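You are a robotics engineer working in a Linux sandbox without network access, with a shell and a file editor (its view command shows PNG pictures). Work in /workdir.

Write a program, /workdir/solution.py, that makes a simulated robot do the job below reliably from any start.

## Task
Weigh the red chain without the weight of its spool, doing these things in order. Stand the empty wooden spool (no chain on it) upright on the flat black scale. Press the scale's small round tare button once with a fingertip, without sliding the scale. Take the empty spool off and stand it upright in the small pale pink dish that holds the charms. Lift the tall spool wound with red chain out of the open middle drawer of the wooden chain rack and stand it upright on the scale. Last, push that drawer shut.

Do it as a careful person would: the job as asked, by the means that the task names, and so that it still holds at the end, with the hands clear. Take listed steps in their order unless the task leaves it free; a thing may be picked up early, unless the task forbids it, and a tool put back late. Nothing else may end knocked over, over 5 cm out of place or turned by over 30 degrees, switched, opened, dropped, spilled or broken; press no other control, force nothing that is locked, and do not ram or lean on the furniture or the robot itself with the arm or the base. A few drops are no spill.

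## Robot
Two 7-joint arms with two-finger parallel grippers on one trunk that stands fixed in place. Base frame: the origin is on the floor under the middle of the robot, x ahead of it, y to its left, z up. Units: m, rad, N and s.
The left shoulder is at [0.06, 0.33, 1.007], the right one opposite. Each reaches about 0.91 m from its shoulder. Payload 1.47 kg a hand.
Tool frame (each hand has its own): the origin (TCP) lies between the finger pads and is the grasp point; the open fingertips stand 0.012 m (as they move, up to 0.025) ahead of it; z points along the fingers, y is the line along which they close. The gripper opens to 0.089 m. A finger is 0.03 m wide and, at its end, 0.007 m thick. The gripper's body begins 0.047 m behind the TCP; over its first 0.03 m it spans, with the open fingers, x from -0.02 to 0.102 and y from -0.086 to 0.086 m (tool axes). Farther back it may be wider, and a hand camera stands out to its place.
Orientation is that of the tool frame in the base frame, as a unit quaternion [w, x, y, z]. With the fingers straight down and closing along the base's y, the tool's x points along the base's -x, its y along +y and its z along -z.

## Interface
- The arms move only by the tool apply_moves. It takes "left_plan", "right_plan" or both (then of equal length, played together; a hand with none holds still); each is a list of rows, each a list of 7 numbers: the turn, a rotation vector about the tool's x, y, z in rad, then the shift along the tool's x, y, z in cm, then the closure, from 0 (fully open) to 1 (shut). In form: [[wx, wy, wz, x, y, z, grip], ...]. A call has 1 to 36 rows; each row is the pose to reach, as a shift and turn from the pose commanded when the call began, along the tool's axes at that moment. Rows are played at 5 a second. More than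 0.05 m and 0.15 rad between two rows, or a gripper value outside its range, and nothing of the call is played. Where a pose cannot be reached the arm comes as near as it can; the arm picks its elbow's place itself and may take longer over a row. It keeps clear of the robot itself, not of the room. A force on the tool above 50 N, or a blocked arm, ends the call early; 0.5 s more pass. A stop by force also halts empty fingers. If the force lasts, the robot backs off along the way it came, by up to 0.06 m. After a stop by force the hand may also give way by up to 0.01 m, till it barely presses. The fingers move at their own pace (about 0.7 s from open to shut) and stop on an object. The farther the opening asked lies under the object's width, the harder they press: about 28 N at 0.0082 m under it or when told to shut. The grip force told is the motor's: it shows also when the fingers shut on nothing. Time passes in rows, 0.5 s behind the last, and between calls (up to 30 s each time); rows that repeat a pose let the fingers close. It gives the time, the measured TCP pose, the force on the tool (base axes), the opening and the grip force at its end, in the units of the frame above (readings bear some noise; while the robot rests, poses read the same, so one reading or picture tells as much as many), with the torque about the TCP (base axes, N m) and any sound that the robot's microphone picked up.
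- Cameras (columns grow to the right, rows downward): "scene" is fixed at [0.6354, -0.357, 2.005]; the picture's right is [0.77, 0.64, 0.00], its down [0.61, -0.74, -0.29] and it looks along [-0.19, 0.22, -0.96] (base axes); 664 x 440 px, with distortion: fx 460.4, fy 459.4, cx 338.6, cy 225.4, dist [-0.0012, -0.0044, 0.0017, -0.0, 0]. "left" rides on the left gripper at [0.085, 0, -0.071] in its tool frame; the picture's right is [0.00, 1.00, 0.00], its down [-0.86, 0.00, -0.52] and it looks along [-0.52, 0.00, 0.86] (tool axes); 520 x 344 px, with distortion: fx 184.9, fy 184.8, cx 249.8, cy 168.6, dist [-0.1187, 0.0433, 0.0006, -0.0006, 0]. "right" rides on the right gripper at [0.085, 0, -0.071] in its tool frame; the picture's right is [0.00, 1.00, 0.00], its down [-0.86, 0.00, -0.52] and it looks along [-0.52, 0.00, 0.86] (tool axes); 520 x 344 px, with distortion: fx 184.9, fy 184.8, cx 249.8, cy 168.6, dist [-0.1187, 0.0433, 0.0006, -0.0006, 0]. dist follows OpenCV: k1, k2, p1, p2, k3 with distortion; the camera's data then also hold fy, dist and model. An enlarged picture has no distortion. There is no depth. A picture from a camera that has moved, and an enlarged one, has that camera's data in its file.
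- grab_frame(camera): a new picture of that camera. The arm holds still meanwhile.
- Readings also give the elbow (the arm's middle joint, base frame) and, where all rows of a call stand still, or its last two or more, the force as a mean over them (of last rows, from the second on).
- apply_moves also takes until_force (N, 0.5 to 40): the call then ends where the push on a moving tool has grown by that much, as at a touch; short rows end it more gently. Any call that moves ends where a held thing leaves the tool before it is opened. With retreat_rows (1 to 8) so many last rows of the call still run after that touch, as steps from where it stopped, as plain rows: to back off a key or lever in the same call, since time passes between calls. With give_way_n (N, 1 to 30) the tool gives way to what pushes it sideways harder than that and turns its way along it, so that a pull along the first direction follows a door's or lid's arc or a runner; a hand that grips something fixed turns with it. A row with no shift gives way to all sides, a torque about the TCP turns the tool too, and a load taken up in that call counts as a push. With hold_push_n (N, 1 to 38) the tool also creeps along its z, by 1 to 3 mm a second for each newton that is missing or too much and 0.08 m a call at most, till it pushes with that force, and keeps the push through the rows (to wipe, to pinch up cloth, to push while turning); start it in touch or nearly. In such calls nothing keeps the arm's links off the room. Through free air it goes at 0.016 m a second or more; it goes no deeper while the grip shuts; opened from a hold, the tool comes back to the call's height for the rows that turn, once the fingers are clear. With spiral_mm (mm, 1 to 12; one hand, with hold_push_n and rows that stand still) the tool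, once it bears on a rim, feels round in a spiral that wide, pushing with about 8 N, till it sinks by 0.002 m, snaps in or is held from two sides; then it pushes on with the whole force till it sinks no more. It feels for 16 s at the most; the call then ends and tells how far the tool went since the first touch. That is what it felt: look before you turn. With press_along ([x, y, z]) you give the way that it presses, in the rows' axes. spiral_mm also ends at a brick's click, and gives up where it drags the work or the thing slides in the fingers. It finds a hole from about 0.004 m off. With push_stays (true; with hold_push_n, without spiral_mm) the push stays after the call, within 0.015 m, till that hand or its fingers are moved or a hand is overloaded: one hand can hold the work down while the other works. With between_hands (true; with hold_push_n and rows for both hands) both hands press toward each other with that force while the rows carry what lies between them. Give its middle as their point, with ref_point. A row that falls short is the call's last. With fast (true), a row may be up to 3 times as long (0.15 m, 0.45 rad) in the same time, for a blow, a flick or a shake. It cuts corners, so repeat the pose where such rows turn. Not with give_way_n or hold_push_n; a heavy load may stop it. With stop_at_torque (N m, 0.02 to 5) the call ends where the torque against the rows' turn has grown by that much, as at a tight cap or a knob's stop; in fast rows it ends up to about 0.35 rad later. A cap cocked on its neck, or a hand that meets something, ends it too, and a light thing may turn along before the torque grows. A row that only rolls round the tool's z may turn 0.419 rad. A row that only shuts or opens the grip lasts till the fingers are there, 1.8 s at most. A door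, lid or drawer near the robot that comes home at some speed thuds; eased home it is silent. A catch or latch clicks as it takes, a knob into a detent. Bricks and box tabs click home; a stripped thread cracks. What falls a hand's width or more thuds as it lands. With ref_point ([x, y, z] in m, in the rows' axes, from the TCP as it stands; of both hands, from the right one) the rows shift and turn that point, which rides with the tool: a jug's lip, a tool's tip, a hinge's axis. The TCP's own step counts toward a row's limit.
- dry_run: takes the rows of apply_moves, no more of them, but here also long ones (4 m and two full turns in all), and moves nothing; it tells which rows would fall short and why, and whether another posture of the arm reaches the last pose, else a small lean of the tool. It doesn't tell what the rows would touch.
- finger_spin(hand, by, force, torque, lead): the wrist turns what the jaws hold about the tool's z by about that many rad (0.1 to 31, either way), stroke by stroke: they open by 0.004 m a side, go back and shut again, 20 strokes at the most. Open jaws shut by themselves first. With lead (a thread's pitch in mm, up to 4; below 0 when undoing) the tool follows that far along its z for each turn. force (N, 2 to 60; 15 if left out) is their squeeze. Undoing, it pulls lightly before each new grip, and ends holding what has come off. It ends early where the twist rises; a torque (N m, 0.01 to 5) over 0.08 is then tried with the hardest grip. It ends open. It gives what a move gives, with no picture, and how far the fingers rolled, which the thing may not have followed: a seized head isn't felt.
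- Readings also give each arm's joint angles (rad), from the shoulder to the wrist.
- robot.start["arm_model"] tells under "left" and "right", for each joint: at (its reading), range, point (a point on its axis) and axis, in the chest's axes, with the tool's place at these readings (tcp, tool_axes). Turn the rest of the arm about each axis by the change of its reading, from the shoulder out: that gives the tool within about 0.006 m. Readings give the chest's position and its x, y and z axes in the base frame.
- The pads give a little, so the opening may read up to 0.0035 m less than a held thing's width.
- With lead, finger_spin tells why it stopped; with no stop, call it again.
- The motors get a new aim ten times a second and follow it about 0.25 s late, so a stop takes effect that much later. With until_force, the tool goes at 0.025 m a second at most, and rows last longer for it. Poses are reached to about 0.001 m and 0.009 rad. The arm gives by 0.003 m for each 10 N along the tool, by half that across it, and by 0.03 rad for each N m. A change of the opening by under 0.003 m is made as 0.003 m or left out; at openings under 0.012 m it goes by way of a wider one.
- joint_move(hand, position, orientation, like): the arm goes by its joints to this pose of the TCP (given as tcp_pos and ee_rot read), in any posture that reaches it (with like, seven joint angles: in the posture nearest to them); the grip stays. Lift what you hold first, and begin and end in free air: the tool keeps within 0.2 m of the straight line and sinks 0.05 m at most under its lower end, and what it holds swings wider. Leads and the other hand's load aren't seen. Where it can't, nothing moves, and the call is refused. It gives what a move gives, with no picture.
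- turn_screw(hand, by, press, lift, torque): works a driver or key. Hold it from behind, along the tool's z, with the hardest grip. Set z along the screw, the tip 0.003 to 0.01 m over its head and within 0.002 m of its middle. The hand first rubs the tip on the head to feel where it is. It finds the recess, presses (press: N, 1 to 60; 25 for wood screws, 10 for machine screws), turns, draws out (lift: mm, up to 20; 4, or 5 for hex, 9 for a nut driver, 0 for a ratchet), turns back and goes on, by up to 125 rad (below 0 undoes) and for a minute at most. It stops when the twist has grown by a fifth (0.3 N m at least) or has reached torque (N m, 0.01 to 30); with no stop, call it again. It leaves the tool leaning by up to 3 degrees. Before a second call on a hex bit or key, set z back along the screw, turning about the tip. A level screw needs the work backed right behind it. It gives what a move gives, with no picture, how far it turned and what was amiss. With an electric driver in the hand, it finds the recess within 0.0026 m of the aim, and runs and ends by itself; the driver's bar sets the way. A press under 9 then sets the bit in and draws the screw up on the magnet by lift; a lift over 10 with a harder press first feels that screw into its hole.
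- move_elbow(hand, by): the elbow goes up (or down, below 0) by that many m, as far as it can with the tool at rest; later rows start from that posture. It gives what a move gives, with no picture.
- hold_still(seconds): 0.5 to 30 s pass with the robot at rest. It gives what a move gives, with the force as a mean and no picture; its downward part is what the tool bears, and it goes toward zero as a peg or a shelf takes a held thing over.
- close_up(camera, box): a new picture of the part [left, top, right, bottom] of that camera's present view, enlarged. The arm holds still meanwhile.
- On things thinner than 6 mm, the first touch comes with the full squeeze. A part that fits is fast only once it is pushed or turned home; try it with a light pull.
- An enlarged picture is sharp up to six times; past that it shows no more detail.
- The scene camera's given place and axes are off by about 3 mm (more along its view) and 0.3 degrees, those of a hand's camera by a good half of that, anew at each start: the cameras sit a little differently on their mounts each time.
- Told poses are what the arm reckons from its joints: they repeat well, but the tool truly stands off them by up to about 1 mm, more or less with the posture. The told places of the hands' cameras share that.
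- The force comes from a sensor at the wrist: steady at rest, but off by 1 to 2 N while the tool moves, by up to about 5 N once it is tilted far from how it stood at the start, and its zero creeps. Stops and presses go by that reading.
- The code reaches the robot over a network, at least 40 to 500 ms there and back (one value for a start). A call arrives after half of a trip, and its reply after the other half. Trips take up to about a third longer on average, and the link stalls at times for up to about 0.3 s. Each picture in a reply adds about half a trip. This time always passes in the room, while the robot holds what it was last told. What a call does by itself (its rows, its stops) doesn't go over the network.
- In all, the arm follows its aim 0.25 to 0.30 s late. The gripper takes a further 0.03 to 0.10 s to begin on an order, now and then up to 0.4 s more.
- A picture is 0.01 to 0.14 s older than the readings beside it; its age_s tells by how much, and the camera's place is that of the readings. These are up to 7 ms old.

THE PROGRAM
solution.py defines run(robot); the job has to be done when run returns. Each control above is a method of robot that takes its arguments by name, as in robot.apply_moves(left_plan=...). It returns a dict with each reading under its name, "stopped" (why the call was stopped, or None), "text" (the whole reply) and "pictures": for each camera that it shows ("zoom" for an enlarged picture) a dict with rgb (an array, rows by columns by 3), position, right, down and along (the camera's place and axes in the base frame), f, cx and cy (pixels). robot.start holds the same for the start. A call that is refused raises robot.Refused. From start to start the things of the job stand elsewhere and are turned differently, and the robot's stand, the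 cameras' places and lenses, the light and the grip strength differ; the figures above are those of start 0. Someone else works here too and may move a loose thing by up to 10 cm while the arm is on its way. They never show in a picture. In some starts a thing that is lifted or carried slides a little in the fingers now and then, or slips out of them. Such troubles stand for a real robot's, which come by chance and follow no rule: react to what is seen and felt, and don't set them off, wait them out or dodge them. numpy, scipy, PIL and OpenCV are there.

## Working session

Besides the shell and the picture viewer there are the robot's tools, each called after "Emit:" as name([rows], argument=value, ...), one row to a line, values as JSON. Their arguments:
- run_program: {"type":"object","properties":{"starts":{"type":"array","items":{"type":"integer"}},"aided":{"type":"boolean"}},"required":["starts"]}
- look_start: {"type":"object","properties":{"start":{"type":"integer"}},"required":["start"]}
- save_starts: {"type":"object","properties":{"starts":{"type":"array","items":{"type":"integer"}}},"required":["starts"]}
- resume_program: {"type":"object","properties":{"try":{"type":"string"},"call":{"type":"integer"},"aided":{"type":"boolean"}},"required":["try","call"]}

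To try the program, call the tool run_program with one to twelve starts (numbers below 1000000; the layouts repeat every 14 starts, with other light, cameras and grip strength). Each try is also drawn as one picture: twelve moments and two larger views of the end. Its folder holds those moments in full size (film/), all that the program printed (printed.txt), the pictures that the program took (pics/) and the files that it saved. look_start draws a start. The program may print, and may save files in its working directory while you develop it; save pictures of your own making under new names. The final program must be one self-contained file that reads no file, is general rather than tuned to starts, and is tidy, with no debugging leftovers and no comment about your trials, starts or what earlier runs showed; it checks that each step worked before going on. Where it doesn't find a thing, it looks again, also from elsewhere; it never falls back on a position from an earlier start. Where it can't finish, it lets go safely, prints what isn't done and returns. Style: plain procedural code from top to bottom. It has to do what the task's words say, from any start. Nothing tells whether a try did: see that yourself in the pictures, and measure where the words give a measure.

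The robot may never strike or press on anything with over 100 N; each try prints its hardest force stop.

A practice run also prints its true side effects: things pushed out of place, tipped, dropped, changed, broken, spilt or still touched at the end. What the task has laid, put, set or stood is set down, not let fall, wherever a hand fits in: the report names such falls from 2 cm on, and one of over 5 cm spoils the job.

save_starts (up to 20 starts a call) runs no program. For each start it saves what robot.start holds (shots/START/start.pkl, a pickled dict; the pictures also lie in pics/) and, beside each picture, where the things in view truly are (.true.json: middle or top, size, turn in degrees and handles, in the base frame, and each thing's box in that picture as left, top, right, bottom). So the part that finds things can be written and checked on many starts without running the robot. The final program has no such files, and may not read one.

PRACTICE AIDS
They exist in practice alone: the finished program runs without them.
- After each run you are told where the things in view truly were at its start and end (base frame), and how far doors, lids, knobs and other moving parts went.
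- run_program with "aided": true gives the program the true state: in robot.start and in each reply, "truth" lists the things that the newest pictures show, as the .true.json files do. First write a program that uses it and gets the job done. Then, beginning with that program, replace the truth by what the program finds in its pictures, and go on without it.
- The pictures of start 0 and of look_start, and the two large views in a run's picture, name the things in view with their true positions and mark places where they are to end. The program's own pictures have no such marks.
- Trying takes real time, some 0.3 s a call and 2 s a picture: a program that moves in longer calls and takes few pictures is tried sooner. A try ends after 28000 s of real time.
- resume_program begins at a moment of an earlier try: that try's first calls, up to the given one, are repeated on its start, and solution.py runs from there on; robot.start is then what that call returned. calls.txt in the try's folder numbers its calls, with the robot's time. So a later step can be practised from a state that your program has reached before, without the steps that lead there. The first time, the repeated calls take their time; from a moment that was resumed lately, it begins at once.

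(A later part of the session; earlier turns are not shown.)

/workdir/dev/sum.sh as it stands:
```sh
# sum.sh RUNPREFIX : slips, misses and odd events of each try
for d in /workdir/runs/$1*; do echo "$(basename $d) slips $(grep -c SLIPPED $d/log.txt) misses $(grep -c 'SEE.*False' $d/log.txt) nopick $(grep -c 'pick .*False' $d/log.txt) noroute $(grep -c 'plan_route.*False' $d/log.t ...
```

Emit:
run_program(starts=[200,201,202,203,204,205,206,207,208,209,210,211])

```text
start 200: the program ran to its end; ended at 374 s after 173 calls; force stops 0; side effects: middle spool tipped; middle spool on the floor; middle spool was dropped, not set down; picture: runs/022_start200/film.png
truly, at the start (base frame, m): empty spool middle [0.712, -0.081, 0.962], turned -15.0 degrees; bench scale pan top [0.6, 0.328, 0.958], turned -132.0 degrees; bench scale tare button middle [0.486, 0.356, 0.959], slid to -0.0 (shut 0.0, open 0.002); charm dish top [0.637, 0.053, 0.944], turned 133.0 degrees; red enamel chain spool middle [0.385, 0.529, 1.109], turned -45.0 degrees; middle chain drawer middle [0.326, 0.552, 1.106], slid to 0.125 (shut 0.0, open 0.125); bench scale middle [0.587, 0.34, 0.949], turned -132.0 degrees; red enamel chain middle [0.343, 0.477, 1.125]; blue enamel chain middle [0.356, 0.463, 1.124]; rainbow enamel chain middle [0.329, 0.491, 1.127]; green bead chain middle [0.37, 0.449, 1.123]; pink bead chain middle [0.384, 0.435, 1.124]; gold paperclip chain middle [0.314, 0.506, 1.127]; turquoise bead chain middle [0.398, 0.422, 1.125]; green enamel chain middle [0.301, 0.519, 1.126]; garnet bead chain middle [0.412, 0.407, 1.124]
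truly, at the end (base frame, m): empty spool middle [0.353, 0.135, 0.014], turned 20.0 degrees; bench scale pan top [0.6, 0.328, 0.958], turned -132.0 degrees; bench scale tare button middle [0.486, 0.356, 0.959], slid to -0.0 (shut 0.0, open 0.002); charm dish top [0.637, 0.053, 0.944], turned 133.0 degrees; red enamel chain spool middle [0.6, 0.328, 0.987], turned -50.0 degrees; middle chain drawer middle [0.415, 0.64, 1.106], slid to -0.0 (shut 0.0, open 0.125); bench scale middle [0.587, 0.34, 0.949], turned -132.0 degrees; gold heart chain middle [0.412, 0.633, 1.244]; gold disc chain middle [0.425, 0.62, 1.248]; long oval chain middle [0.438, 0.607, 1.245]; gold twist chain middle [0.398, 0.648, 1.246]; green enamel chain middle [0.39, 0.607, 1.126]; double paperclip chain middle [0.383, 0.662, 1.246]; chunky paperclip chain middle [0.454, 0.592, 1.248]; rainbow enamel chain middle [0.417, 0.58, 1.127]; gold figaro chain middle [0.376, 0.621, 1.125]
truly, parts that move: bench scale tare button slides from 0 (shut) to 2 (open) mm: -0 at the start, -0 to -0 on the way, -0 at the end; middle chain drawer slides from 0 (shut) to 125 (open) mm: 125 at the start, -0 to 125 on the way, -0 at the end
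Stopped: the empty spool is nowhere to be seen. Not done: check the spools.

start 201: the program ran to its end; ended at 201 s after 99 calls; force stops 0; side effects: none; picture: runs/022_start201/film.png
truly, at the start (base frame, m): empty spool middle [0.499, -0.332, 0.962], turned 133.0 degrees; bench scale pan top [0.765, -0.054, 0.958], turned -36.0 degrees; bench scale tare button middle [0.747, -0.17, 0.959], slid to -0.0 (shut 0.0, open 0.002); charm dish top [0.804, -0.286, 0.944], turned -26.0 degrees; red enamel chain spool middle [0.596, 0.252, 1.109], turned -90.0 degrees; middle chain drawer middle [0.571, 0.309, 1.106], slid to 0.125 (shut 0.0, open 0.125); bench scale middle [0.754, -0.068, 0.949], turned -36.0 degrees; green bead chain middle [0.529, 0.205, 1.123]; blue enamel chain middle [0.529, 0.225, 1.124]; red enamel chain middle [0.53, 0.245, 1.125]; rainbow enamel chain middle [0.53, 0.265, 1.127]; green enamel chain middle [0.53, 0.304, 1.126]; gold figaro chain middle [0.53, 0.323, 1.125]; gold rolo chain middle [0.53, 0.343, 1.124]; gold wheat chain middle [0.53, 0.365, 1.127]; gold cable chain middle [0.53, 0.383, 1.126]
truly, at the end (base frame, m): empty spool middle [0.802, -0.288, 0.968], turned 94.0 degrees; bench scale pan top [0.765, -0.054, 0.958], turned -36.0 degrees; bench scale tare button middle [0.747, -0.17, 0.959], slid to -0.0 (shut 0.0, open 0.002); charm dish top [0.804, -0.286, 0.944], turned -26.0 degrees; red enamel chain spool middle [0.739, -0.055, 0.987], turned -100.0 degrees; middle chain drawer middle [0.696, 0.309, 1.106], slid to -0.0 (shut 0.0, open 0.125); bench scale middle [0.754, -0.068, 0.949], turned -36.0 degrees; gold rolo chain middle [0.655, 0.343, 1.124]; double gold cable chain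 middle [0.687, 0.366, 1.232]; gold figaro chain middle [0.655, 0.323, 1.125]; double paperclip chain middle [0.689, 0.347, 1.246]; green enamel chain middle [0.655, 0.304, 1.126]; gold twist chain middle [0.689, 0.326, 1.246]; gold heart chain middle [0.689, 0.306, 1.244]
truly, parts that move: bench scale tare button slides from 0 (shut) to 2 (open) mm: -0 at the start, -0 to -0 on the way, -0 at the end; middle chain drawer slides from 0 (shut) to 125 (open) mm: 125 at the start, -0 to 125 on the way, -0 at the end
Done.

start 202: the program ran to its end; ended at 211 s after 99 calls; force stops 0; side effects: none; picture: runs/022_start202/film.png
truly, at the start (base frame, m): empty spool middle [0.488, -0.265, 0.962], turned -140.0 degrees; bench scale pan top [0.782, 0.121, 0.958], turned -61.0 degrees; bench scale tare button middle [0.718, 0.022, 0.959], slid to -0.0 (shut 0.0, open 0.002); charm dish top [0.834, -0.125, 0.944], turned 99.0 degrees; red enamel chain spool middle [0.646, 0.402, 1.109], turned -90.0 degrees; middle chain drawer middle [0.621, 0.459, 1.106], slid to 0.125 (shut 0.0, open 0.125); bench scale middle [0.766, 0.112, 0.949], turned -61.0 degrees; green bead chain middle [0.579, 0.355, 1.123]; blue enamel chain middle [0.579, 0.375, 1.124]; red enamel chain middle [0.58, 0.395, 1.125]; rainbow enamel chain middle [0.58, 0.415, 1.127]
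truly, at the end (base frame, m): empty spool middle [0.837, -0.123, 0.968], turned -43.0 degrees; bench scale pan top [0.782, 0.121, 0.958], turned -61.0 degrees; bench scale tare button middle [0.718, 0.022, 0.959], slid to -0.0 (shut 0.0, open 0.002); charm dish top [0.834, -0.125, 0.944], turned 99.0 degrees; red enamel chain spool middle [0.786, 0.119, 0.987], turned -106.0 degrees; middle chain drawer middle [0.746, 0.459, 1.106], slid to 0.0 (shut 0.0, open 0.125); bench scale middle [0.766, 0.112, 0.949], turned -61.0 degrees
truly, parts that move: bench scale tare button slides from 0 (shut) to 2 (open) mm: -0 at the start, -0 to -0 on the way, -0 at the end; middle chain drawer slides from 0 (shut) to 125 (open) mm: 125 at the start, -0 to 125 on the way, 0 at the end; bottom chain drawer slides from 0 (shut) to 125 (open) mm: 0 at the start, 0 to 0 on the way, 0 at the end; top chain drawer slides from 0 (shut) to 125 (open) mm: 0 at the start, 0 to 0 on the way, 0 at the end
Done.

start 203: the program ran to its end; ended at 207 s after 109 calls; force stops 0; side effects: none; picture: runs/022_start203/film.png
truly, at the start (base frame, m): empty spool middle [0.481, -0.198, 0.962], turned -154.0 degrees; bench scale pan top [0.783, 0.088, 0.958], turned -81.0 degrees; bench scale tare button middle [0.689, 0.017, 0.959], slid to -0.0 (shut 0.0, open 0.002); charm dish top [0.67, -0.17, 0.944], turned -115.0 degrees; red enamel chain spool middle [0.596, 0.352, 1.109], turned -90.0 degrees; middle chain drawer middle [0.571, 0.409, 1.106], slid to 0.125 (shut 0.0, open 0.125); bench scale middle [0.765, 0.085, 0.949], turned -81.0 degrees; pink bead chain middle [0.53, 0.286, 1.124]; green bead chain middle [0.529, 0.305, 1.123]; blue enamel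 chain middle [0.529, 0.325, 1.124]; red enamel chain middle [0.53, 0.345, 1.125]; rainbow enamel chain middle [0.53, 0.365, 1.127]; green enamel chain middle [0.53, 0.404, 1.126]; gold figaro chain middle [0.53, 0.423, 1.125]; gold rolo chain middle [0.53, 0.443, 1.124]; pink bead chain spool middle [0.63, 0.297, 1.102], turned -90.0 degrees
truly, at the end (base frame, m): empty spool middle [0.673, -0.174, 0.968], turned -52.0 degrees; bench scale pan top [0.783, 0.088, 0.958], turned -81.0 degrees; bench scale tare button middle [0.689, 0.017, 0.959], slid to -0.0 (shut 0.0, open 0.002); charm dish top [0.67, -0.17, 0.944], turned -115.0 degrees; red enamel chain spool middle [0.758, 0.088, 0.987], turned -90.0 degrees; middle chain drawer middle [0.696, 0.409, 1.106], slid to 0.0 (shut 0.0, open 0.125); bench scale middle [0.765, 0.085, 0.949], turned -81.0 degrees; gold wheat chain middle [0.655, 0.465, 1.127]; gold ring chain middle [0.655, 0.503, 1.125]; gold rolo chain middle [0.655, 0.443, 1.124]; gold figaro chain middle [0.655, 0.423, 1.125]; double gold curb chain middle [0.655, 0.564, 1.128]; double gold cable chain middle [0.687, 0.466, 1.232]; gold oval chain middle [0.688, 0.506, 1.239]; white marquise chain middle [0.689, 0.486, 1.245]; double paperclip chain middle [0.689, 0.447, 1.246]
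truly, parts that move: bench scale tare button slides from 0 (shut) to 2 (open) mm: -0 at the start, -0 to -0 on the way, -0 at the end; middle chain drawer slides from 0 (shut) to 125 (open) mm: 125 at the start, -0 to 125 on the way, 0 at the end
Done.

start 204: the program ran to its end; ended at 236 s after 117 calls; force stops 0; side effects: none; picture: runs/022_start204/film.png
truly, at the start (base frame, m): empty spool middle [0.754, 0.056, 0.962], turned -143.0 degrees; bench scale pan top [0.6, 0.387, 0.958], turned 49.0 degrees; bench scale tare button middle [0.714, 0.36, 0.959], slid to -0.0 (shut 0.0, open 0.002); charm dish top [0.862, 0.339, 0.944], turned 51.0 degrees; red enamel chain spool middle [0.42, 0.564, 1.109], turned -45.0 degrees; middle chain drawer middle [0.362, 0.587, 1.106], slid to 0.125 (shut 0.0, open 0.125); bench scale middle [0.613, 0.375, 0.949], turned 49.0 degrees; red enamel chain middle [0.378, 0.512, 1.125]; green bead chain middle [0.406, 0.484, 1.123]; rainbow enamel chain middle [0.364, 0.527, 1.127]; gold paperclip chain middle [0.35, 0.541, 1.127]; green enamel chain middle [0.337, 0.554, 1.126]; gold figaro chain middle [0.323, 0.567, 1.125]; gold rolo chain middle [0.309, 0.581, 1.124]; gold wheat chain middle [0.294, 0.597, 1.127]; gold cable chain middle [0.28, 0.61, 1.126]
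truly, at the end (base frame, m): empty spool middle [0.86, 0.342, 0.968], turned -176.0 degrees; bench scale pan top [0.6, 0.387, 0.958], turned 49.0 degrees; bench scale tare button middle [0.714, 0.36, 0.959], slid to -0.0 (shut 0.0, open 0.002); charm dish top [0.862, 0.339, 0.944], turned 51.0 degrees; red enamel chain spool middle [0.602, 0.385, 0.987], turned -44.0 degrees; middle chain drawer middle [0.45, 0.675, 1.106], slid to 0.0 (shut 0.0, open 0.125); bench scale middle [0.613, 0.375, 0.949], turned 49.0 degrees; green enamel chain middle [0.425, 0.642, 1.126]; rainbow enamel chain middle [0.453, 0.615, 1.127]; gold heart chain middle [0.447, 0.668, 1.244]; gold figaro chain middle [0.411, 0.656, 1.125]; gold disc chain middle [0.461, 0.656, 1.248]; long oval chain middle [0.474, 0.642, 1.245]; gold twist chain middle [0.433, 0.683, 1.246]; red enamel chain middle [0.467, 0.601, 1.125]; chunky paperclip chain middle [0.49, 0.627, 1.248]
truly, parts that move: bench scale tare button slides from 0 (shut) to 2 (open) mm: -0 at the start, -0 to -0 on the way, -0 at the end; middle chain drawer slides from 0 (shut) to 125 (open) mm: 125 at the start, -0 to 125 on the way, 0 at the end
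Done.

start 205: the program ran to its end; ended at 217 s after 100 calls; force stops 0; side effects: none; picture: runs/022_start205/film.png
truly, at the start (base frame, m): empty spool middle [0.654, -0.044, 0.962], turned 90.0 degrees; bench scale pan top [0.684, 0.313, 0.958], turned 19.0 degrees; bench scale tare button middle [0.77, 0.233, 0.959], slid to -0.0 (shut 0.0, open 0.002); charm dish top [0.814, -0.073, 0.944], turned 16.0 degrees; red enamel chain spool middle [0.385, 0.458, 1.109], turned -45.0 degrees; middle chain drawer middle [0.326, 0.481, 1.106], slid to 0.125 (shut 0.0, open 0.125); bench scale middle [0.69, 0.296, 0.949], turned 19.0 degrees; red enamel chain middle [0.343, 0.406, 1.125]; blue enamel chain middle [0.356, 0.392, 1.124]; rainbow enamel chain middle [0.329, 0.421, 1.127]; green bead chain middle [0.37, 0.378, 1.123]; pink bead chain middle [0.384, 0.365, 1.124]; gold paperclip chain middle [0.314, 0.435, 1.127]; turquoise bead chain middle [0.398, 0.352, 1.125]; green enamel chain middle [0.301, 0.448, 1.126]; garnet bead chain middle [0.412, 0.337, 1.124]
truly, at the end (base frame, m): empty spool middle [0.815, -0.068, 0.968], turned 144.0 degrees; bench scale pan top [0.684, 0.313, 0.958], turned 19.0 degrees; bench scale tare button middle [0.77, 0.233, 0.959], slid to -0.0 (shut 0.0, open 0.002); charm dish top [0.814, -0.073, 0.944], turned 16.0 degrees; red enamel chain spool middle [0.684, 0.313, 0.987], turned -31.0 degrees; middle chain drawer middle [0.415, 0.569, 1.106], slid to -0.0 (shut 0.0, open 0.125); bench scale middle [0.69, 0.296, 0.949], turned 19.0 degrees; double paperclip chain middle [0.383, 0.591, 1.246]; double gold cable chain middle [0.368, 0.603, 1.232]; gold twist chain middle [0.398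, 0.577, 1.246]; white marquise chain middle [0.355, 0.619, 1.245]; gold oval chain middle [0.34, 0.632, 1.239]; long oval chain middle [0.439, 0.536, 1.245]; two-tone chain middle [0.328, 0.648, 1.248]; chunky paperclip chain middle [0.455, 0.521, 1.248]; small gold paperclip chain middle [0.312, 0.663, 1.248]
truly, parts that move: bench scale tare button slides from 0 (shut) to 2 (open) mm: -0 at the start, -0 to -0 on the way, -0 at the end; middle chain drawer slides from 0 (shut) to 125 (open) mm: 125 at the start, -0 to 125 on the way, -0 at the end
Done.

start 206: the program ran to its end; ended at 187 s after 99 calls; force stops 0; side effects: none; picture: runs/022_start206/film.png
truly, at the start (base frame, m): empty spool middle [0.791, 0.048, 0.962], turned -65.0 degrees; bench scale pan top [0.667, 0.33, 0.958], turned -126.0 degrees; bench scale tare button middle [0.551, 0.346, 0.959], slid to -0.0 (shut 0.0, open 0.002); charm dish top [0.714, -0.031, 0.944], turned 75.0 degrees; red enamel chain spool middle [0.42, 0.494, 1.109], turned -45.0 degrees; middle chain drawer middle [0.362, 0.516, 1.106], slid to 0.125 (shut 0.0, open 0.125); bench scale middle [0.653, 0.34, 0.949], turned -126.0 degrees; green bead chain middle [0.405, 0.414, 1.123]; red enamel chain middle [0.378, 0.442, 1.125]; rainbow enamel chain middle [0.364, 0.456, 1.127]; gold paperclip chain middle [0.35, 0.471, 1.127]; green enamel chain middle [0.337, 0.484, 1.126]; gold figaro chain middle [0.323, 0.497, 1.125]; gold rolo chain middle [0.309, 0.511, 1.124]; gold wheat chain middle [0.293, 0.527, 1.127]; gold cable chain middle [0.28, 0.54, 1.126]
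truly, at the end (base frame, m): empty spool middle [0.718, -0.034, 0.968], turned -39.0 degrees; bench scale pan top [0.667, 0.33, 0.958], turned -126.0 degrees; bench scale tare button middle [0.551, 0.346, 0.959], slid to -0.0 (shut 0.0, open 0.002); charm dish top [0.714, -0.031, 0.944], turned 75.0 degrees; red enamel chain spool middle [0.667, 0.33, 0.987], turned -30.0 degrees; middle chain drawer middle [0.45, 0.605, 1.106], slid to 0.0 (shut 0.0, open 0.125); bench scale middle [0.653, 0.34, 0.949], turned -126.0 degrees; double gold cable chain middle [0.403, 0.639, 1.232]; double paperclip chain middle [0.419, 0.627, 1.246]; gold twist chain middle [0.433, 0.612, 1.246]; gold heart chain middle [0.447, 0.598, 1.244]; gold rolo chain middle [0.397, 0.599, 1.124]; gold wheat chain middle [0.382, 0.615, 1.127]; gold figaro chain middle [0.411, 0.585, 1.125]; gold disc chain middle [0.461, 0.585, 1.248]; green enamel chain middle [0.425, 0.572, 1.126]
truly, parts that move: bench scale tare button slides from 0 (shut) to 2 (open) mm: -0 at the start, -0 to -0 on the way, -0 at the end; middle chain drawer slides from 0 (shut) to 125 (open) mm: 125 at the start, -0 to 125 on the way, 0 at the end; bottom chain drawer slides from 0 (shut) to 125 (open) mm: 0 at the start, 0 to 0 on the way, 0 at the end
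Done.

start 207: the program ran to its end; ended at 220 s after 98 calls; force stops 0; side effects: none; picture: runs/022_start207/film.png
truly, at the start (base frame, m): empty spool middle [0.44, -0.47, 0.962], turned 60.0 degrees; bench scale pan top [0.604, -0.192, 0.958], turned 87.0 degrees; bench scale tare button middle [0.71, -0.142, 0.959], slid to -0.0 (shut 0.0, open 0.002); charm dish top [0.734, -0.43, 0.944], turned 159.0 degrees; red enamel chain spool middle [0.546, 0.102, 1.109], turned -90.0 degrees; middle chain drawer middle [0.521, 0.159, 1.106], slid to 0.125 (shut 0.0, open 0.125); bench scale middle [0.622, -0.193, 0.949], turned 87.0 degrees; green bead chain middle [0.479, 0.055, 1.123]; blue enamel chain middle [0.479, 0.075, 1.124]; pink bead chain middle [0.479, 0.036, 1.124]; red enamel chain middle [0.48, 0.095, 1.125]; rainbow enamel chain middle [0.48, 0.115, 1.127]; green enamel chain middle [0.48, 0.154, 1.126]; gold figaro chain middle [0.48, 0.173, 1.125]; gold rolo chain middle [0.479, 0.193, 1.124]; gold wheat chain middle [0.48, 0.215, 1.127]
truly, at the end (base frame, m): empty spool middle [0.734, -0.43, 0.968], turned 71.0 degrees; bench scale pan top [0.604, -0.192, 0.958], turned 87.0 degrees; bench scale tare button middle [0.71, -0.142, 0.959], slid to -0.0 (shut 0.0, open 0.002); charm dish top [0.734, -0.43, 0.944], turned 159.0 degrees; red enamel chain spool middle [0.605, -0.193, 0.987], turned -76.0 degrees; middle chain drawer middle [0.646, 0.159, 1.106], slid to -0.0 (shut 0.0, open 0.125); bench scale middle [0.622, -0.193, 0.949], turned 87.0 degrees; posy of silk roses middle [0.563, 0.501, 1.121], turned -90.0 degrees; white glass pot middle [0.547, 0.5, 1.072], turned -90.0 degrees; double gold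 curb chain middle [0.605, 0.314, 1.128]; bunch of artificial tulips middle [0.675, 0.476, 1.208], turned -90.0 degrees; fine gold chain middle [0.604, 0.294, 1.124]; gold ring chain middle [0.605, 0.254, 1.125]; pine riser box middle [0.625, 0.493, 0.984], turned -90.0 degrees; cream vase middle [0.693, 0.503, 1.127], turned -70.0 degrees; gold wheat chain middle [0.605, 0.215, 1.127]
truly, parts that move: bench scale tare button slides from 0 (shut) to 2 (open) mm: -0 at the start, -0 to -0 on the way, -0 at the end; middle chain drawer slides from 0 (shut) to 125 (open) mm: 125 at the start, -0 to 125 on the way, -0 at the end
Done.

start 208: the program ran to its end; ended at 296 s after 123 calls; force stops 0; side effects: none; picture: runs/022_start208/film.png
truly, at the start (base frame, m): empty spool middle [0.461, -0.319, 0.962], turned -114.0 degrees; bench scale pan top [0.79, -0.086, 0.958], turned 177.0 degrees; bench scale tare button middle [0.741, 0.021, 0.959], slid to -0.0 (shut 0.0, open 0.002); charm dish top [0.449, -0.21, 0.944], turned -63.0 degrees; red enamel chain spool middle [0.596, 0.352, 1.109], turned -90.0 degrees; middle chain drawer middle [0.571, 0.409, 1.106], slid to 0.125 (shut 0.0, open 0.125); bench scale middle [0.791, -0.068, 0.949], turned 177.0 degrees; green bead chain middle [0.529, 0.305, 1.123]; blue enamel chain middle [0.529, 0.325, 1.124]; red enamel chain middle [0.53, 0.345, 1.125]; rainbow enamel chain middle [0.53, 0.365, 1.127]; gold paperclip chain middle [0.53, 0.385, 1.127]; gold flower charm middle [0.435, -0.209, 0.945], turned 177.0 degrees; green enamel chain middle [0.53, 0.404, 1.126]; charm dish middle [0.449, -0.21, 0.952], turned -63.0 degrees; gold figaro chain middle [0.53, 0.423, 1.125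]
truly, at the end (base frame, m): empty spool middle [0.451, -0.21, 0.968], turned -170.0 degrees; bench scale pan top [0.79, -0.086, 0.958], turned 177.0 degrees; bench scale tare button middle [0.741, 0.021, 0.959], slid to -0.0 (shut 0.0, open 0.002); charm dish top [0.449, -0.21, 0.944], turned -63.0 degrees; red enamel chain spool middle [0.781, -0.096, 0.987], turned -77.0 degrees; middle chain drawer middle [0.696, 0.409, 1.106], slid to -0.0 (shut 0.0, open 0.125); bench scale middle [0.791, -0.068, 0.949], turned 177.0 degrees; double gold cable chain middle [0.687, 0.466, 1.232]; double paperclip chain middle [0.689, 0.447, 1.246]; two-tone chain middle [0.69, 0.526, 1.248]; gold twist chain middle [0.689, 0.426, 1.246]; gold rope chain middle [0.689, 0.567, 1.246]; long oval chain middle [0.689, 0.368, 1.245]; posy of silk roses middle [0.614, 0.751, 1.121], turned -90.0 degrees; chunky paperclip chain middle [0.69, 0.347, 1.248]; charm dish middle [0.449, -0.21, 0.952], turned -63.0 degrees
truly, parts that move: bench scale tare button slides from 0 (shut) to 2 (open) mm: -0 at the start, -0 to -0 on the way, -0 at the end; middle chain drawer slides from 0 (shut) to 125 (open) mm: 125 at the start, -0 to 125 on the way, -0 at the end; bottom chain drawer slides from 0 (shut) to 125 (open) mm: 0 at the start, 0 to 0 on the way, 0 at the end; top chain drawer slides from 0 (shut) to 125 (open) mm: 0 at the start, 0 to 0 on the way, 0 at the end
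Done.

start 209: the program ran to its end; ended at 235 s after 112 calls; force stops 0; side effects: none; picture: runs/022_start209/film.png
truly, at the start (base frame, m): empty spool middle [0.463, -0.441, 0.962], turned 137.0 degrees; bench scale pan top [0.743, -0.172, 0.958], turned -16.0 degrees; bench scale tare button middle [0.767, -0.287, 0.959], slid to -0.0 (shut 0.0, open 0.002); charm dish top [0.688, -0.408, 0.944], turned -97.0 degrees; red enamel chain spool middle [0.646, 0.102, 1.109], turned -90.0 degrees; middle chain drawer middle [0.621, 0.159, 1.106], slid to 0.125 (shut 0.0, open 0.125); bench scale middle [0.738, -0.189, 0.949], turned -16.0 degrees; green bead chain middle [0.579, 0.055, 1.123]; blue enamel chain middle [0.579, 0.075, 1.124]; red enamel chain middle [0.58, 0.095, 1.125]; rainbow enamel chain middle [0.58, 0.115, 1.127]; green enamel chain middle [0.58, 0.154, 1.126]; gold figaro chain middle [0.58, 0.173, 1.125]; gold rolo chain middle [0.579, 0.193, 1.124]; gold wheat chain middle [0.58, 0.215, 1.127]; gold ring chain middle [0.58, 0.253, 1.125]
truly, at the end (base frame, m): empty spool middle [0.689, -0.406, 0.968], turned 116.0 degrees; bench scale pan top [0.743, -0.172, 0.958], turned -16.0 degrees; bench scale tare button middle [0.767, -0.287, 0.959], slid to -0.0 (shut 0.0, open 0.002); charm dish top [0.688, -0.408, 0.944], turned -97.0 degrees; red enamel chain spool middle [0.743, -0.171, 0.987], turned -82.0 degrees; middle chain drawer middle [0.746, 0.159, 1.106], slid to -0.0 (shut 0.0, open 0.125); bench scale middle [0.738, -0.189, 0.949], turned -16.0 degrees
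truly, parts that move: bench scale tare button slides from 0 (shut) to 2 (open) mm: -0 at the start, -0 to -0 on the way, -0 at the end; middle chain drawer slides from 0 (shut) to 125 (open) mm: 125 at the start, -0 to 125 on the way, -0 at the end
Done.

start 210: the program ran to its end; ended at 212 s after 103 calls; force stops 0; side effects: none; picture: runs/022_start210/film.png
truly, at the start (base frame, m): empty spool middle [0.477, -0.414, 0.962], turned -57.0 degrees; bench scale pan top [0.685, -0.162, 0.958], turned 91.0 degrees; bench scale tare button middle [0.788, -0.106, 0.959], slid to -0.0 (shut 0.0, open 0.002); charm dish top [0.701, -0.33, 0.944], turned 63.0 degrees; red enamel chain spool middle [0.596, 0.152, 1.109], turned -90.0 degrees; middle chain drawer middle [0.571, 0.209, 1.106], slid to 0.125 (shut 0.0, open 0.125); bench scale middle [0.703, -0.162, 0.949], turned 91.0 degrees; turquoise bead chain middle [0.53, 0.067, 1.125]; pink bead chain middle [0.529, 0.086, 1.124]; green bead chain middle [0.529, 0.105, 1.123]; blue enamel chain middle [0.529, 0.125, 1.124]; red enamel chain middle [0.53, 0.145, 1.125]; rainbow enamel chain middle [0.53, 0.165, 1.127]; green enamel chain middle [0.53, 0.204, 1.126]; gold figaro chain middle [0.53, 0.223, 1.125]; gold rolo chain middle [0.529, 0.243, 1.124]
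truly, at the end (base frame, m): empty spool middle [0.701, -0.331, 0.968], turned 24.0 degrees; bench scale pan top [0.685, -0.162, 0.958], turned 91.0 degrees; bench scale tare button middle [0.788, -0.106, 0.959], slid to -0.0 (shut 0.0, open 0.002); charm dish top [0.701, -0.33, 0.944], turned 63.0 degrees; red enamel chain spool middle [0.659, -0.164, 0.987], turned -110.0 degrees; middle chain drawer middle [0.696, 0.209, 1.106], slid to -0.0 (shut 0.0, open 0.125); bench scale middle [0.703, -0.162, 0.949], turned 91.0 degrees
truly, parts that move: bench scale tare button slides from 0 (shut) to 2 (open) mm: -0 at the start, -0 to -0 on the way, -0 at the end; middle chain drawer slides from 0 (shut) to 125 (open) mm: 125 at the start, -0 to 125 on the way, -0 at the end
Done.

start 211: the program ran to its end; ended at 271 s after 115 calls; force stops 0; side effects: none; picture: runs/022_start211/film.png
truly, at the start (base frame, m): empty spool middle [0.486, -0.643, 0.962], turned -53.0 degrees; bench scale pan top [0.774, -0.361, 0.958], turned -29.0 degrees; bench scale tare button middle [0.772, -0.479, 0.959], slid to -0.0 (shut 0.0, open 0.002); charm dish top [0.61, -0.653, 0.944], turned -94.0 degrees; red enamel chain spool middle [0.646, 0.052, 1.109], turned -90.0 degrees; middle chain drawer middle [0.621, 0.109, 1.106], slid to 0.125 (shut 0.0, open 0.125); bench scale middle [0.765, -0.377, 0.949], turned -29.0 degrees; green bead chain middle [0.579, 0.005, 1.123]; blue enamel chain middle [0.579, 0.025, 1.124]; red enamel chain middle [0.58, 0.045, 1.125]; rainbow enamel chain middle [0.58, 0.065, 1.127]; green enamel chain middle [0.58, 0.104, 1.126]; gold figaro chain middle [0.58, 0.123, 1.125]; gold rolo chain middle [0.579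, 0.143, 1.124]; gold wheat chain middle [0.58, 0.165, 1.127]; gold ring chain middle [0.58, 0.203, 1.125]
truly, at the end (base frame, m): empty spool middle [0.613, -0.65, 0.968], turned 43.0 degrees; bench scale pan top [0.774, -0.361, 0.958], turned -29.0 degrees; bench scale tare button middle [0.772, -0.479, 0.959], slid to -0.0 (shut 0.0, open 0.002); charm dish top [0.61, -0.653, 0.944], turned -94.0 degrees; red enamel chain spool middle [0.773, -0.36, 0.987], turned -98.0 degrees; middle chain drawer middle [0.746, 0.109, 1.106], slid to 0.0 (shut 0.0, open 0.125); bench scale middle [0.765, -0.377, 0.949], turned -29.0 degrees; posy of silk roses middle [0.663, 0.451, 1.121], turned -90.0 degrees; white glass pot middle [0.647, 0.45, 1.072], turned -90.0 degrees
truly, parts that move: bench scale tare button slides from 0 (shut) to 2 (open) mm: -0 at the start, -0 to -0 on the way, -0 at the end; middle chain drawer slides from 0 (shut) to 125 (open) mm: 125 at the start, -0 to 125 on the way, 0 at the end; bottom chain drawer slides from 0 (shut) to 125 (open) mm: 0 at the start, 0 to 0 on the way, 0 at the end
Done.
```

```bash
cd /workdir && sh dev/sum.sh 022; grep -v '      fit' runs/022_start200/log.txt | cut -c1-200 | head -170
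```

```text
022_start200 slips 0 misses 18 nopick 0 noroute 0 clicks 2 thud 0 moved 3  Stopped: the empty spool is nowhere to be seen. Not done: check the sp
022_start201 slips 0 misses 0 nopick 0 noroute 0 clicks 2 thud 0 moved 0  Done.
022_start202 slips 0 misses 0 nopick 0 noroute 0 clicks 2 thud 0 moved 0  Done.
022_start203 slips 0 misses 2 nopick 0 noroute 0 clicks 2 thud 0 moved 0  Done.
022_start204 slips 0 misses 2 nopick 1 noroute 0 clicks 2 thud 0 moved 1  Done.
022_start205 slips 0 misses 0 nopick 0 noroute 0 clicks 2 thud 0 moved 0  Done.
022_start206 slips 0 misses 0 nopick 0 noroute 0 clicks 2 thud 0 moved 0  Done.
022_start207 slips 0 misses 0 nopick 0 noroute 0 clicks 2 thud 0 moved 0  Done.
022_start208 slips 0 misses 0 nopick 0 noroute 0 clicks 2 thud 0 moved 0  Done.
022_start209 slips 0 misses 0 nopick 0 noroute 0 clicks 2 thud 0 moved 0  Done.
022_start210 slips 0 misses 0 nopick 0 noroute 0 clicks 2 thud 0 moved 0  Done.
022_start211 slips 0 misses 0 nopick 0 noroute 0 clicks 2 thud 0 moved 0  Done.
  2    0.0 sight_rack [] [0.491 0.425 0.94  0.788 0.   ] 6.0s
  3    0.0 SEE scene scale True pics 2-2 [0.584 0.342 0.958 3.988 0.   ]   
  4    0.0 SEE scene dish True pics 3-3 [0.341 0.169 0.94  0.    0.   ]   
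  6    0.0 SEE scene empty True pics 4-5 [ 0.709 -0.077  0.961  0.     0.   ]   
  6    0.0 plan_grip ['empty', 'scale'] ('left', array([ 0.71 , -0.078,  0.982, -0.822,  0.524]), 0.048, np.float64(2.8)) 0.8s
  6    0.0 plan_route ['right'] True 1.0s
  7   12.4    move r 12 [ 0.291 -0.242  1.313  1.773  0.283] miss 1.4 F [ 0.   0.  -0.2] w 0.0887   
  8   15.4    move r 11 [ 0.255 -0.396  1.31   0.544  0.421] miss 0.9 F [0.  0.  0.1] w 0.0887   
  9   18.6    move r 11 [ 0.281 -0.484  1.247 -0.609  0.435] miss 0.8 F [-0.1  0.   0.2] w 0.0887   
 10   20.5 plan_route ['left'] True 1.3s
 11   25.5    move l 16 [ 0.328  0.199  1.28  -1.439  0.343] miss 0.9 F [-0.5 -1.2  0.8] w 0.048   
 12   29.5    move l 15 [ 0.691 -0.056  1.045 -0.824  0.525] miss 3.5 F [-0.8 -1.   1. ] w 0.048   
 15   29.5 SEE left empty True pics 6-8 [ 0.711 -0.081  0.961  0.     0.   ] shift 4  
 15   29.5 plan_grip ['empty', 'scale'] ('left', array([ 0.711, -0.082,  0.982, -0.825,  0.524]), 0.048, np.float64(2.24)) 1.0s
 17   29.5 SEE left empty True pics 9-10 [ 0.711 -0.081  0.961  0.     0.   ] shift 0  
 17   29.5 plan_grip ['empty', 'scale'] ('left', array([ 0.711, -0.082,  0.982, -0.825,  0.524]), 0.048, np.float64(2.24)) 0.7s
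 18   37.7    move l 7 [ 0.711 -0.081  1.003 -0.824  0.523] miss 1.3 F [-0.9 -1.1  0.6] w 0.048   
 19   40.4    move l 9 [ 0.711 -0.082  0.983 -0.824  0.523] miss 0.7 F [-0.8 -1.3  0.8] w 0.048   
 21   44.8    move l 8 [ 0.711 -0.082  1.029 -0.824  0.523] miss 0.6 F [-1.  -1.3  0.7] w 0.0267   
 21   44.8 pick ['empty', 'scale'] True 45.9s
 21   44.8 plan_rest ['scale'] ('left', array([0.598, 0.331, 1.   , 0.699, 0.524]), True, np.float64(1.53)) 0.1s
 21   44.8 plan_route ['left'] True 1.7s
 22   50.9    move l 17 [ 0.75   0.22   1.03  -0.49   0.412] miss 2.7 F [-0.6 -0.6  0.8] w 0.0267   
 23   54.9    move l 16 [0.564 0.301 1.03  0.7   0.527] miss 1.4 F [ 0.1  1.8 -0.5] w 0.0267   
 24   54.9 SEE left scale True pics 11-11 [0.584 0.34  0.958 3.987 0.   ] shift 3  
 24   54.9 plan_rest ['scale'] ('left', array([0.598, 0.328, 1.   , 0.694, 0.524]), True, np.float64(1.53)) 0.1s
 25   57.8    move l 5 [0.598 0.328 1.029 0.699 0.525] miss 1.4 F [-0.2  1.4 -0.4] w 0.0267   
 26   60.0    move l 6 [0.598 0.328 1.012 0.69  0.526] miss 1.2 F [-0.1  1.4 -0.5] w 0.0267   
 27   63.9    move l 24 [0.598 0.328 1.001 0.69  0.517] miss 12.2 F [-0.6  1.5  0.4] w 0.0267 stopped in row 16 (left hand): the force  
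 29   68.5    move l 9 [0.574 0.308 1.06  0.696 0.526] miss 1.6 F [ 0.   1.5 -0.7] w 0.0484   
 30   68.5 SEE left scale True pics 12-12 [0.584 0.339 0.958 3.986 0.   ] shift 0  
 32   68.5 SEE left empty True pics 13-14 [0.597 0.327 0.979 0.    0.   ] shift 1  
 32   68.5 plan_press [] ('left', array([0.479, 0.348, 0.987, 1.105, 0.873]), np.float64(2.69)) 0.0s
 33   72.7 plan_route ['left'] True 0.4s
 34   75.4    move l 7 [0.466 0.322 1.047 1.105 0.874] miss 1.3 F [ 0.2  3.3 -1.9] w 0.0883   
 35   75.4 SEE left scale True pics 15-15 [0.585 0.34  0.958 3.987 0.   ] shift 1  
 35   75.4 plan_press [] ('left', array([0.48 , 0.348, 0.987, 1.107, 0.873]), np.float64(2.59)) 0.0s
 37   75.4 shows_zero ['left'] False 3.3s
 39   82.3    move l 10 [0.48  0.348 0.994 1.106 0.874] miss 0.9 F [ 0.3  3.  -1.8] w 0.0   
 40   86.9    move l 18 [0.48  0.349 1.005 1.106 0.873] miss 6.8 F [ 0.2  3.3 -1.7] w 0.0  CLICK 
 41   89.2    move l 7 [0.466 0.321 1.047 1.106 0.873] miss 0.7 F [ 0.4  3.3 -1.8] w 0.0   
 42   91.3 plan_grip ['empty', 'dish'] ('left', array([0.597, 0.327, 1.   , 0.518, 0.175]), 0.048, np.float64(1.85)) 0.2s
 43   93.4 plan_route ['left'] True 0.5s
 44   97.0    move l 11 [0.572 0.312 1.06  0.518 0.173] miss 1.0 F [0.  0.6 0.2] w 0.0484   
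 46   97.0 SEE left empty True pics 18-19 [0.597 0.327 0.979 0.    0.   ] shift 1  
 46   97.0 plan_grip ['empty', 'dish'] ('left', array([0.597, 0.327, 1.   , 0.517, 0.175]), 0.048, np.float64(1.7)) 0.2s
 47  101.9    move l 7 [0.597 0.327 1.022 0.518 0.173] miss 1.0 F [0.1 0.6 0.2] w 0.0484   
 48  104.6    move l 9 [0.597 0.327 1.    0.519 0.175] miss 0.8 F [-0.2  0.3  0. ] w 0.0484   
 50  108.6    move l 6 [0.597 0.326 1.029 0.52  0.173] miss 1.3 F [ 0.1  0.6 -0.2] w 0.0264   
 50  108.6 pick ['empty', 'dish'] True 24.9s
 50  108.6 plan_rest ['dish'] ('left', array([0.342, 0.169, 0.988, 0.528, 0.175]), True, np.float64(2.18)) 0.0s
 50  108.6 plan_route ['left'] True 1.6s
 51  115.1    move l 21 [0.302 0.148 1.028 0.524 0.179] miss 3.8 F [-0.3  0.4  0.1] w 0.0264   
 52  115.1 SEE left dish False pics 20-20 [0.341 0.169 0.94  0.    0.   ] shift 0  
 53  115.1 SEE scene dish False pics 21-21 [0.341 0.169 0.94  0.    0.   ] shift 0  
 54  115.1 SEE scene dish False pics 22-22 [0.341 0.169 0.94  0.    0.   ] shift 0  
 54  115.1 plan_route ['left'] True 2.0s
 55  123.1    move l 17 [ 0.31   0.253  1.09  -1.222  0.519] miss 1.8 F [-0.9 -1.7  0.8] w 0.0264   
 56  123.1 SEE left dish False pics 23-23 [0.341 0.169 0.94  0.    0.   ] shift 0  
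 56  123.1 plan_route ['left'] True 1.8s
 57  129.9    move l 19 [0.599 0.341 1.091 0.021 0.526] miss 3.0 F [-0.6  0.5 -0.1] w 0.0264   
 58  129.9 SEE left dish False pics 24-24 [0.341 0.169 0.94  0.    0.   ] shift 0  
 58  129.9 plan_route ['left'] True 1.9s
 59  137.0    move l 20 [ 0.689  0.102  1.091 -0.346  0.526] miss 2.2 F [-0.7 -0.3  0.2] w 0.0264   
 60  137.0 SEE left dish True pics 25-25 [0.632 0.053 0.94  0.    0.   ] shift 313  
 60  137.0 plan_rest ['dish'] ('left', array([ 0.632,  0.052,  0.988, -0.452,  0.175]), True, np.float64(2.0)) 0.0s
 60  137.0 plan_route ['left'] True 2.2s
 61  142.3    move l 11 [ 0.592  0.072  1.029 -0.456  0.176] miss 1.2 F [-0.3 -0.3  0.3] w 0.0264   
 62  142.3 SEE left dish True pics 26-26 [0.634 0.054 0.94  0.    0.   ] shift 2  
 62  142.3 plan_rest ['dish'] ('left', array([ 0.634,  0.054,  0.988, -0.448,  0.175]), True, np.float64(2.0)) 0.0s
 63  144.8    move l 5 [ 0.634  0.054  1.029 -0.447  0.168] miss 1.4 F [-0.2 -0.2  0.3] w 0.0264   
 64  147.5    move l 9 [ 0.634  0.054  0.999 -0.445  0.182] miss 1.8 F [-0.2 -0.2  0.3] w 0.0264   
 65  151.7    move l 23 [ 0.635  0.054  0.988 -0.448  0.176] miss 10.4 F [-0.5  0.   0.9] w 0.0264 stopped in row 16 (left hand): the force  
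 67  156.0    move l 9 [ 0.607  0.066  1.047 -0.447  0.173] miss 1.1 F [-0.3 -0.4  0.1] w 0.0484   
 68  156.0 SEE left dish True pics 27-27 [0.634 0.054 0.94  0.    0.   ] shift 0  
 70  156.0 SEE left empty True pics 28-29 [0.635 0.053 0.967 0.    0.   ] shift 1  
 71  159.9 plan_route ['left'] True 0.6s
 72  166.0    move l 23 [0.286 0.461 1.254 0.797 0.727] miss 4.2 F [ 0.1  2.4 -1.2] w 0.0883   
 75  166.0 SEE left red True pics 30-32 [0.382 0.528 1.102 0.    0.   ]   
 75  166.0 plan_grip ['red', 'scale'] ('left', array([0.384, 0.529, 1.131, 0.788, 0.349]), 0.039, np.float64(0.93)) 0.1s
 76  169.9 plan_route ['left'] True 0.6s
 77  172.2    move l 4 [0.3   0.445 1.253 0.787 0.737] miss 1.4 F [ 0.1  2.5 -1.2] w 0.0397   
 79  172.2 SEE left red True pics 33-34 [0.382 0.527 1.102 0.    0.   ] shift 0  
 79  172.2 plan_grip ['red', 'scale'] ('left', array([0.384, 0.529, 1.131, 0.788, 0.349]), 0.039, np.float64(0.94)) 0.1s
 81  183.4    move l 21 [0.383 0.529 1.153 0.788 0.351] miss 0.9 F [ 0.   1.2 -0.4] w 0.0397   
 82  186.1    move l 9 [0.384 0.529 1.132 0.788 0.351] miss 0.7 F [ 0.   1.  -0.2] w 0.0397   
 84  189.7    move l 5 [0.384 0.529 1.153 0.788 0.344] miss 1.4 F [-0.2  1.2 -0.9] w 0.0267   
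 85  194.8    move l 21 [0.544 0.359 1.209 0.787 0.559] miss 0.9 F [ 0.1  1.9 -0.9] w 0.0267   
 85  194.8 pick ['red', 'scale'] True 40.6s
 85  194.8 plan_rest ['scale'] ('left', array([0.6  , 0.33 , 1.009, 0.695, 0.349]), True, np.float64(1.49)) 0.1s
 85  194.8 plan_route ['left'] True 1.4s
 86  200.1    move l 14 [0.566 0.301 1.038 0.691 0.355] miss 1.8 F [-0.1  0.9 -0.5] w 0.0267   
 87  200.1 SEE left scale True pics 36-36 [0.584 0.339 0.958 3.983 0.   ] shift 2  
 87  200.1 plan_rest ['scale'] ('left', array([0.599, 0.329, 1.009, 0.693, 0.349]), True, np.float64(1.49)) 0.1s
 88  202.8    move l 5 [0.599 0.329 1.038 0.695 0.345] miss 1.2 F [-0.1  1.2 -0.5] w 0.0267   
 89  204.9    move l 6 [0.599 0.328 1.021 0.692 0.345] miss 1.0 F [ 0.   0.9 -0.5] w 0.0267   
 90  208.7    move l 23 [0.6   0.328 1.01  0.692 0.347] miss 11.0 F [0.2 1.2 0.4] w 0.0267 stopped in row 15 (left hand): the force  
 92  213.1    move l 9 [0.575 0.309 1.069 0.691 0.355] miss 2.0 F [ 0.   0.9 -0.4] w 0.0384   
 93  213.1 SEE left scale True pics 37-37 [0.584 0.339 0.958 3.988 0.   ] shift 0  
 95  213.1 SEE left red True pics 38-39 [0.598 0.328 0.979 0.    0.   ] shift 1  
 95  213.1 plan_push [] ('left', [array([0.365, 0.331, 1.141, 0.964, 0.96 ]), array([0.474, 0.441, 1.141, 0.964, 0.96 ]), array([0.498, 0.466, 1.141, 0.964, 0.96 ])]) 0.1s
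 96  217.1 plan_route ['left'] True 0.6s
 97  220.2    move l 8 [0.365 0.331 1.142 0.965 0.959] miss 1.1 F [ 0.4  3.3 -1.9] w 0.0   
 98  227.5    move l 21 [0.473 0.44  1.141 0.967 0.959] miss 1.9 F [-1.6  2.2 -0.1] w 0.0   
 99  231.4    move l 20 [0.488 0.456 1.141 0.967 0.959] miss 15.0 F [-1.1  2.1 -1.5] w 0.0 stopped in row 15 (left hand): the force CLICK 
100  235.5    move l 16 [0.364 0.333 1.14  0.956 0.956] miss 3.4 F [ 0.2  3.1 -1.7] w 0.0   
100  235.5 plan_route ['left'] True 0.6s
101  238.7    move l 9 [0.281 0.484 1.248 0.612 0.442] miss 2.2 F [ 0.   0.6 -0.6] w 0.0   
102  238.7 SEE scene dish True pics 40-40 [0.339 0.17  0.94  0.    0.   ] shift 317  
104  238.7 SEE scene empty True pics 41-42 [0.634 0.055 0.961 0.    0.   ] shift 2  
104  238.7 plan_grip ['empty', 'dish'] ('right', array([0.634, 0.055, 0.982, 0.591, 0.349]), 0.048, np.float64(2.57)) 0.3s
105  243.6 plan_route ['right'] True 0.6s
106  249.6    move r 21 [0.609 0.039 1.042 0.591 0.347] miss 0.7 F [ 0.1 -0.3  0.4] w 0.048   
108  249.6 SEE right empty True pics 43-44 [0.638 0.053 0.961 0.    0.   ] shift 5  
108  249.6 plan_grip ['empty', 'dish'] ('right', array([0.638, 0.053, 0.982, 0.585, 0.349]), 0.048, np.float64(2.14)) 0.3s
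108  249.6 plan_route ['right'] True 0.9s
109  253.7    move r 4 [0.613 0.036 1.042 0.583 0.347] miss 1.5 F [0.  0.  0.4] w 0.048   
111  253.7 SEE right empty True pics 45-46 [0.638 0.053 0.961 0.    0.   ] shift 0  
111  253.7 plan_grip ['empty', 'dish'] ('right', array([0.639, 0.053, 0.982, 0.585, 0.349]), 0.048, np.float64(2.14)) 0.4s
112  258.7    move r 7 [0.639 0.054 1.004 0.583 0.357] miss 2.4 F [ 0.  -0.1  0. ] w 0.048   
113  261.4    move r 9 [0.639 0.053 0.983 0.583 0.349] miss 1.0 F [-0.2  0.  -0.1] w 0.048   
115  265.7    move r 8 [0.638 0.053 1.029 0.589 0.346] miss 1.5 F [-0.1  0.1  0. ] w 0.0264   
115  265.7 pick ['empty', 'dish'] True 32.0s
115  265.7 plan_rest ['dish'] ('right', array([0.339, 0.171, 0.988, 1.062, 0.349]), True, np.float64(2.03)) 0.0s
115  265.7 plan_route ['right'] True 1.5s
116  272.4    move r 21 [0.318 0.133 1.028 1.054 0.35 ] miss 3.4 F [0.1 0.  0.1] w 0.0264   
117  272.4 SEE right dish False pics 47-47 [0.339 0.17  0.94  0.    0.   ] shift 0  
118  272.4 SEE scene dish False pics 48-48 [0.339 0.17  0.94  0.    0.   ] shift 0  
119  272.4 SEE scene dish True pics 49-49 [0.34  0.169 0.94  0.    0.   ] shift 2  
119  272.4 plan_rest ['dish'] ('right', array([0.34 , 0.169, 0.988, 1.059, 0.349]), True, np.float64(2.03)) 0.0s
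120  276.4    move r 5 [0.34  0.17  1.03  1.062 0.355] miss 2.5 F [-0.1 -0.2 -0.1] w 0.0264   
121  279.1    move r 9 [0.34  0.169 0.999 1.063 0.348] miss 1.1 F [-0.3  0.   0.1] w 0.0264   
122  284.7    move r 23 [0.34  0.169 0.977 1.053 0.345] miss 1.7 F [ 0.3 -0.2 -0.1] w 0.0264   
124  289.4    move r 10 [0.326 0.142 1.048 1.061 0.349] miss 1.0 F [ 0.1  0.  -0.2] w 0.0484   
125  289.4 SEE right dish False pics 50-50 [0.34  0.169 0.94  0.    0.   ] shift 0  
126  289.4 SEE scene dish False pics 51-51 [0.34  0.169 0.94  0.    0.   ] shift 0  
126  289.4 plan_route ['right'] True 0.6s
127  296.9    move r 23 [ 0.28  -0.484  1.248 -0.614  0.436] miss 2.5 F [-0.3 -0.4 -0.2] w 0.0484   
128  296.9 SEE scene dish False pics 52-52 [0.34  0.169 0.94  0.    0.   ] shift 0  
129  299.5 plan_route ['right'] True 0.7s
130  305.1    move r 20 [0.295 0.091 1.09  1.064 0.521] miss 2.1 F [0.2 0.  0. ] w 0.0883   
131  305.1 SEE right dish False pics 53-53 [0.34  0.169 0.94  0.    0.   ] shift 0  
131  305.1 plan_route ['right'] True 0.7s
132  311.3    move r 20 [ 0.278 -0.485  1.247 -0.615  0.441] miss 3.9 F [ 0.  -0.2 -0.1] w 0.0883   
133  313.4 plan_route ['left'] True 0.6s
134  317.9    move l 15 [0.596 0.34  1.089 0.013 0.52 ] miss 2.7 F [-0.8  0.5 -0.4] w 0.0887   
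135  317.9 SEE left dish False pics 54-54 [0.34  0.169 0.94  0.    0.   ] shift 0  
135  317.9 plan_route ['left'] True 0.7s
136  322.4    move l 10 [ 0.689  0.102  1.091 -0.346  0.522] miss 2.6 F [-1.1 -0.4  0. ] w 0.0887   
137  322.4 SEE left dish True pics 55-55 [0.633 0.053 0.94  0.    0.   ] shift 315  
138  322.4 SEE right empty False pics 56-56 [0.34  0.169 0.967 1.053 0.   ] shift 0  
145  322.4 SEE scene empty False pics 57-63 [0.34  0.169 0.967 1.053 0.   ] shift 0  
145  322.4 plan_route ['left'] True 0.7s
146  333.7    move l 20 [0.279 0.483 1.246 0.614 0.443] miss 4.2 F [-0.4  1.1  0. ] w 0.0887   
153  333.7 SEE scene empty False pics 64-70 [0.34  0.169 0.967 1.053 0.   ] shift 0  
153  333.7 plan_route ['right'] True 0.7s
154  344.3    move r 20 [0.295 0.09  1.089 1.06  0.518] miss 2.3 F [ 0.1 -0.6 -0.3] w 0.0883   
156  344.3 SEE right empty False pics 71-72 [0.34  0.169 0.967 1.053 0.   ] shift 0  
156  344.3 plan_route ['right'] True 0.8s
157  351.2    move r 20 [ 0.281 -0.486  1.244 -0.612  0.437] miss 3.0 F [ 0.4 -0.3  0. ] w 0.0883   
157  351.2 plan_route ['left'] True 0.6s
158  355.5    move l 14 [0.597 0.34  1.088 0.016 0.516] miss 3.7 F [-1.   0.5  0.1] w 0.0887   
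165  355.5 SEE left empty False pics 73-79 [0.34  0.169 0.967 1.053 0.   ] shift 0  
165  355.5 plan_route ['left'] True 0.8s
166  363.5    move l 9 [ 0.689  0.102  1.09  -0.343  0.523] miss 1.8 F [-1.1 -0.5  0. ] w 0.0887   
173  363.5 SEE left empty False pics 80-86 [0.34  0.169 0.967 1.053 0.   ] shift 0  
173  363.5 plan_route ['left'] True 0.8s
174  373.3    move l 19 [0.281 0.487 1.245 0.608 0.438] miss 3.5 F [-0.3  1.2 -0.5] w 0.0887   
174  373.3 END {'rack': array([0.488, 0.424, 0.94 , 0.789, 0.   ]), 'drawer': array([0.576, 0.513, 0.94 , 0.789, 0.   ]), 'scale': array([0.584, 0.339, 0.958, 3.988, 0.   ]), 'dish': array([0.633, 0.0
```

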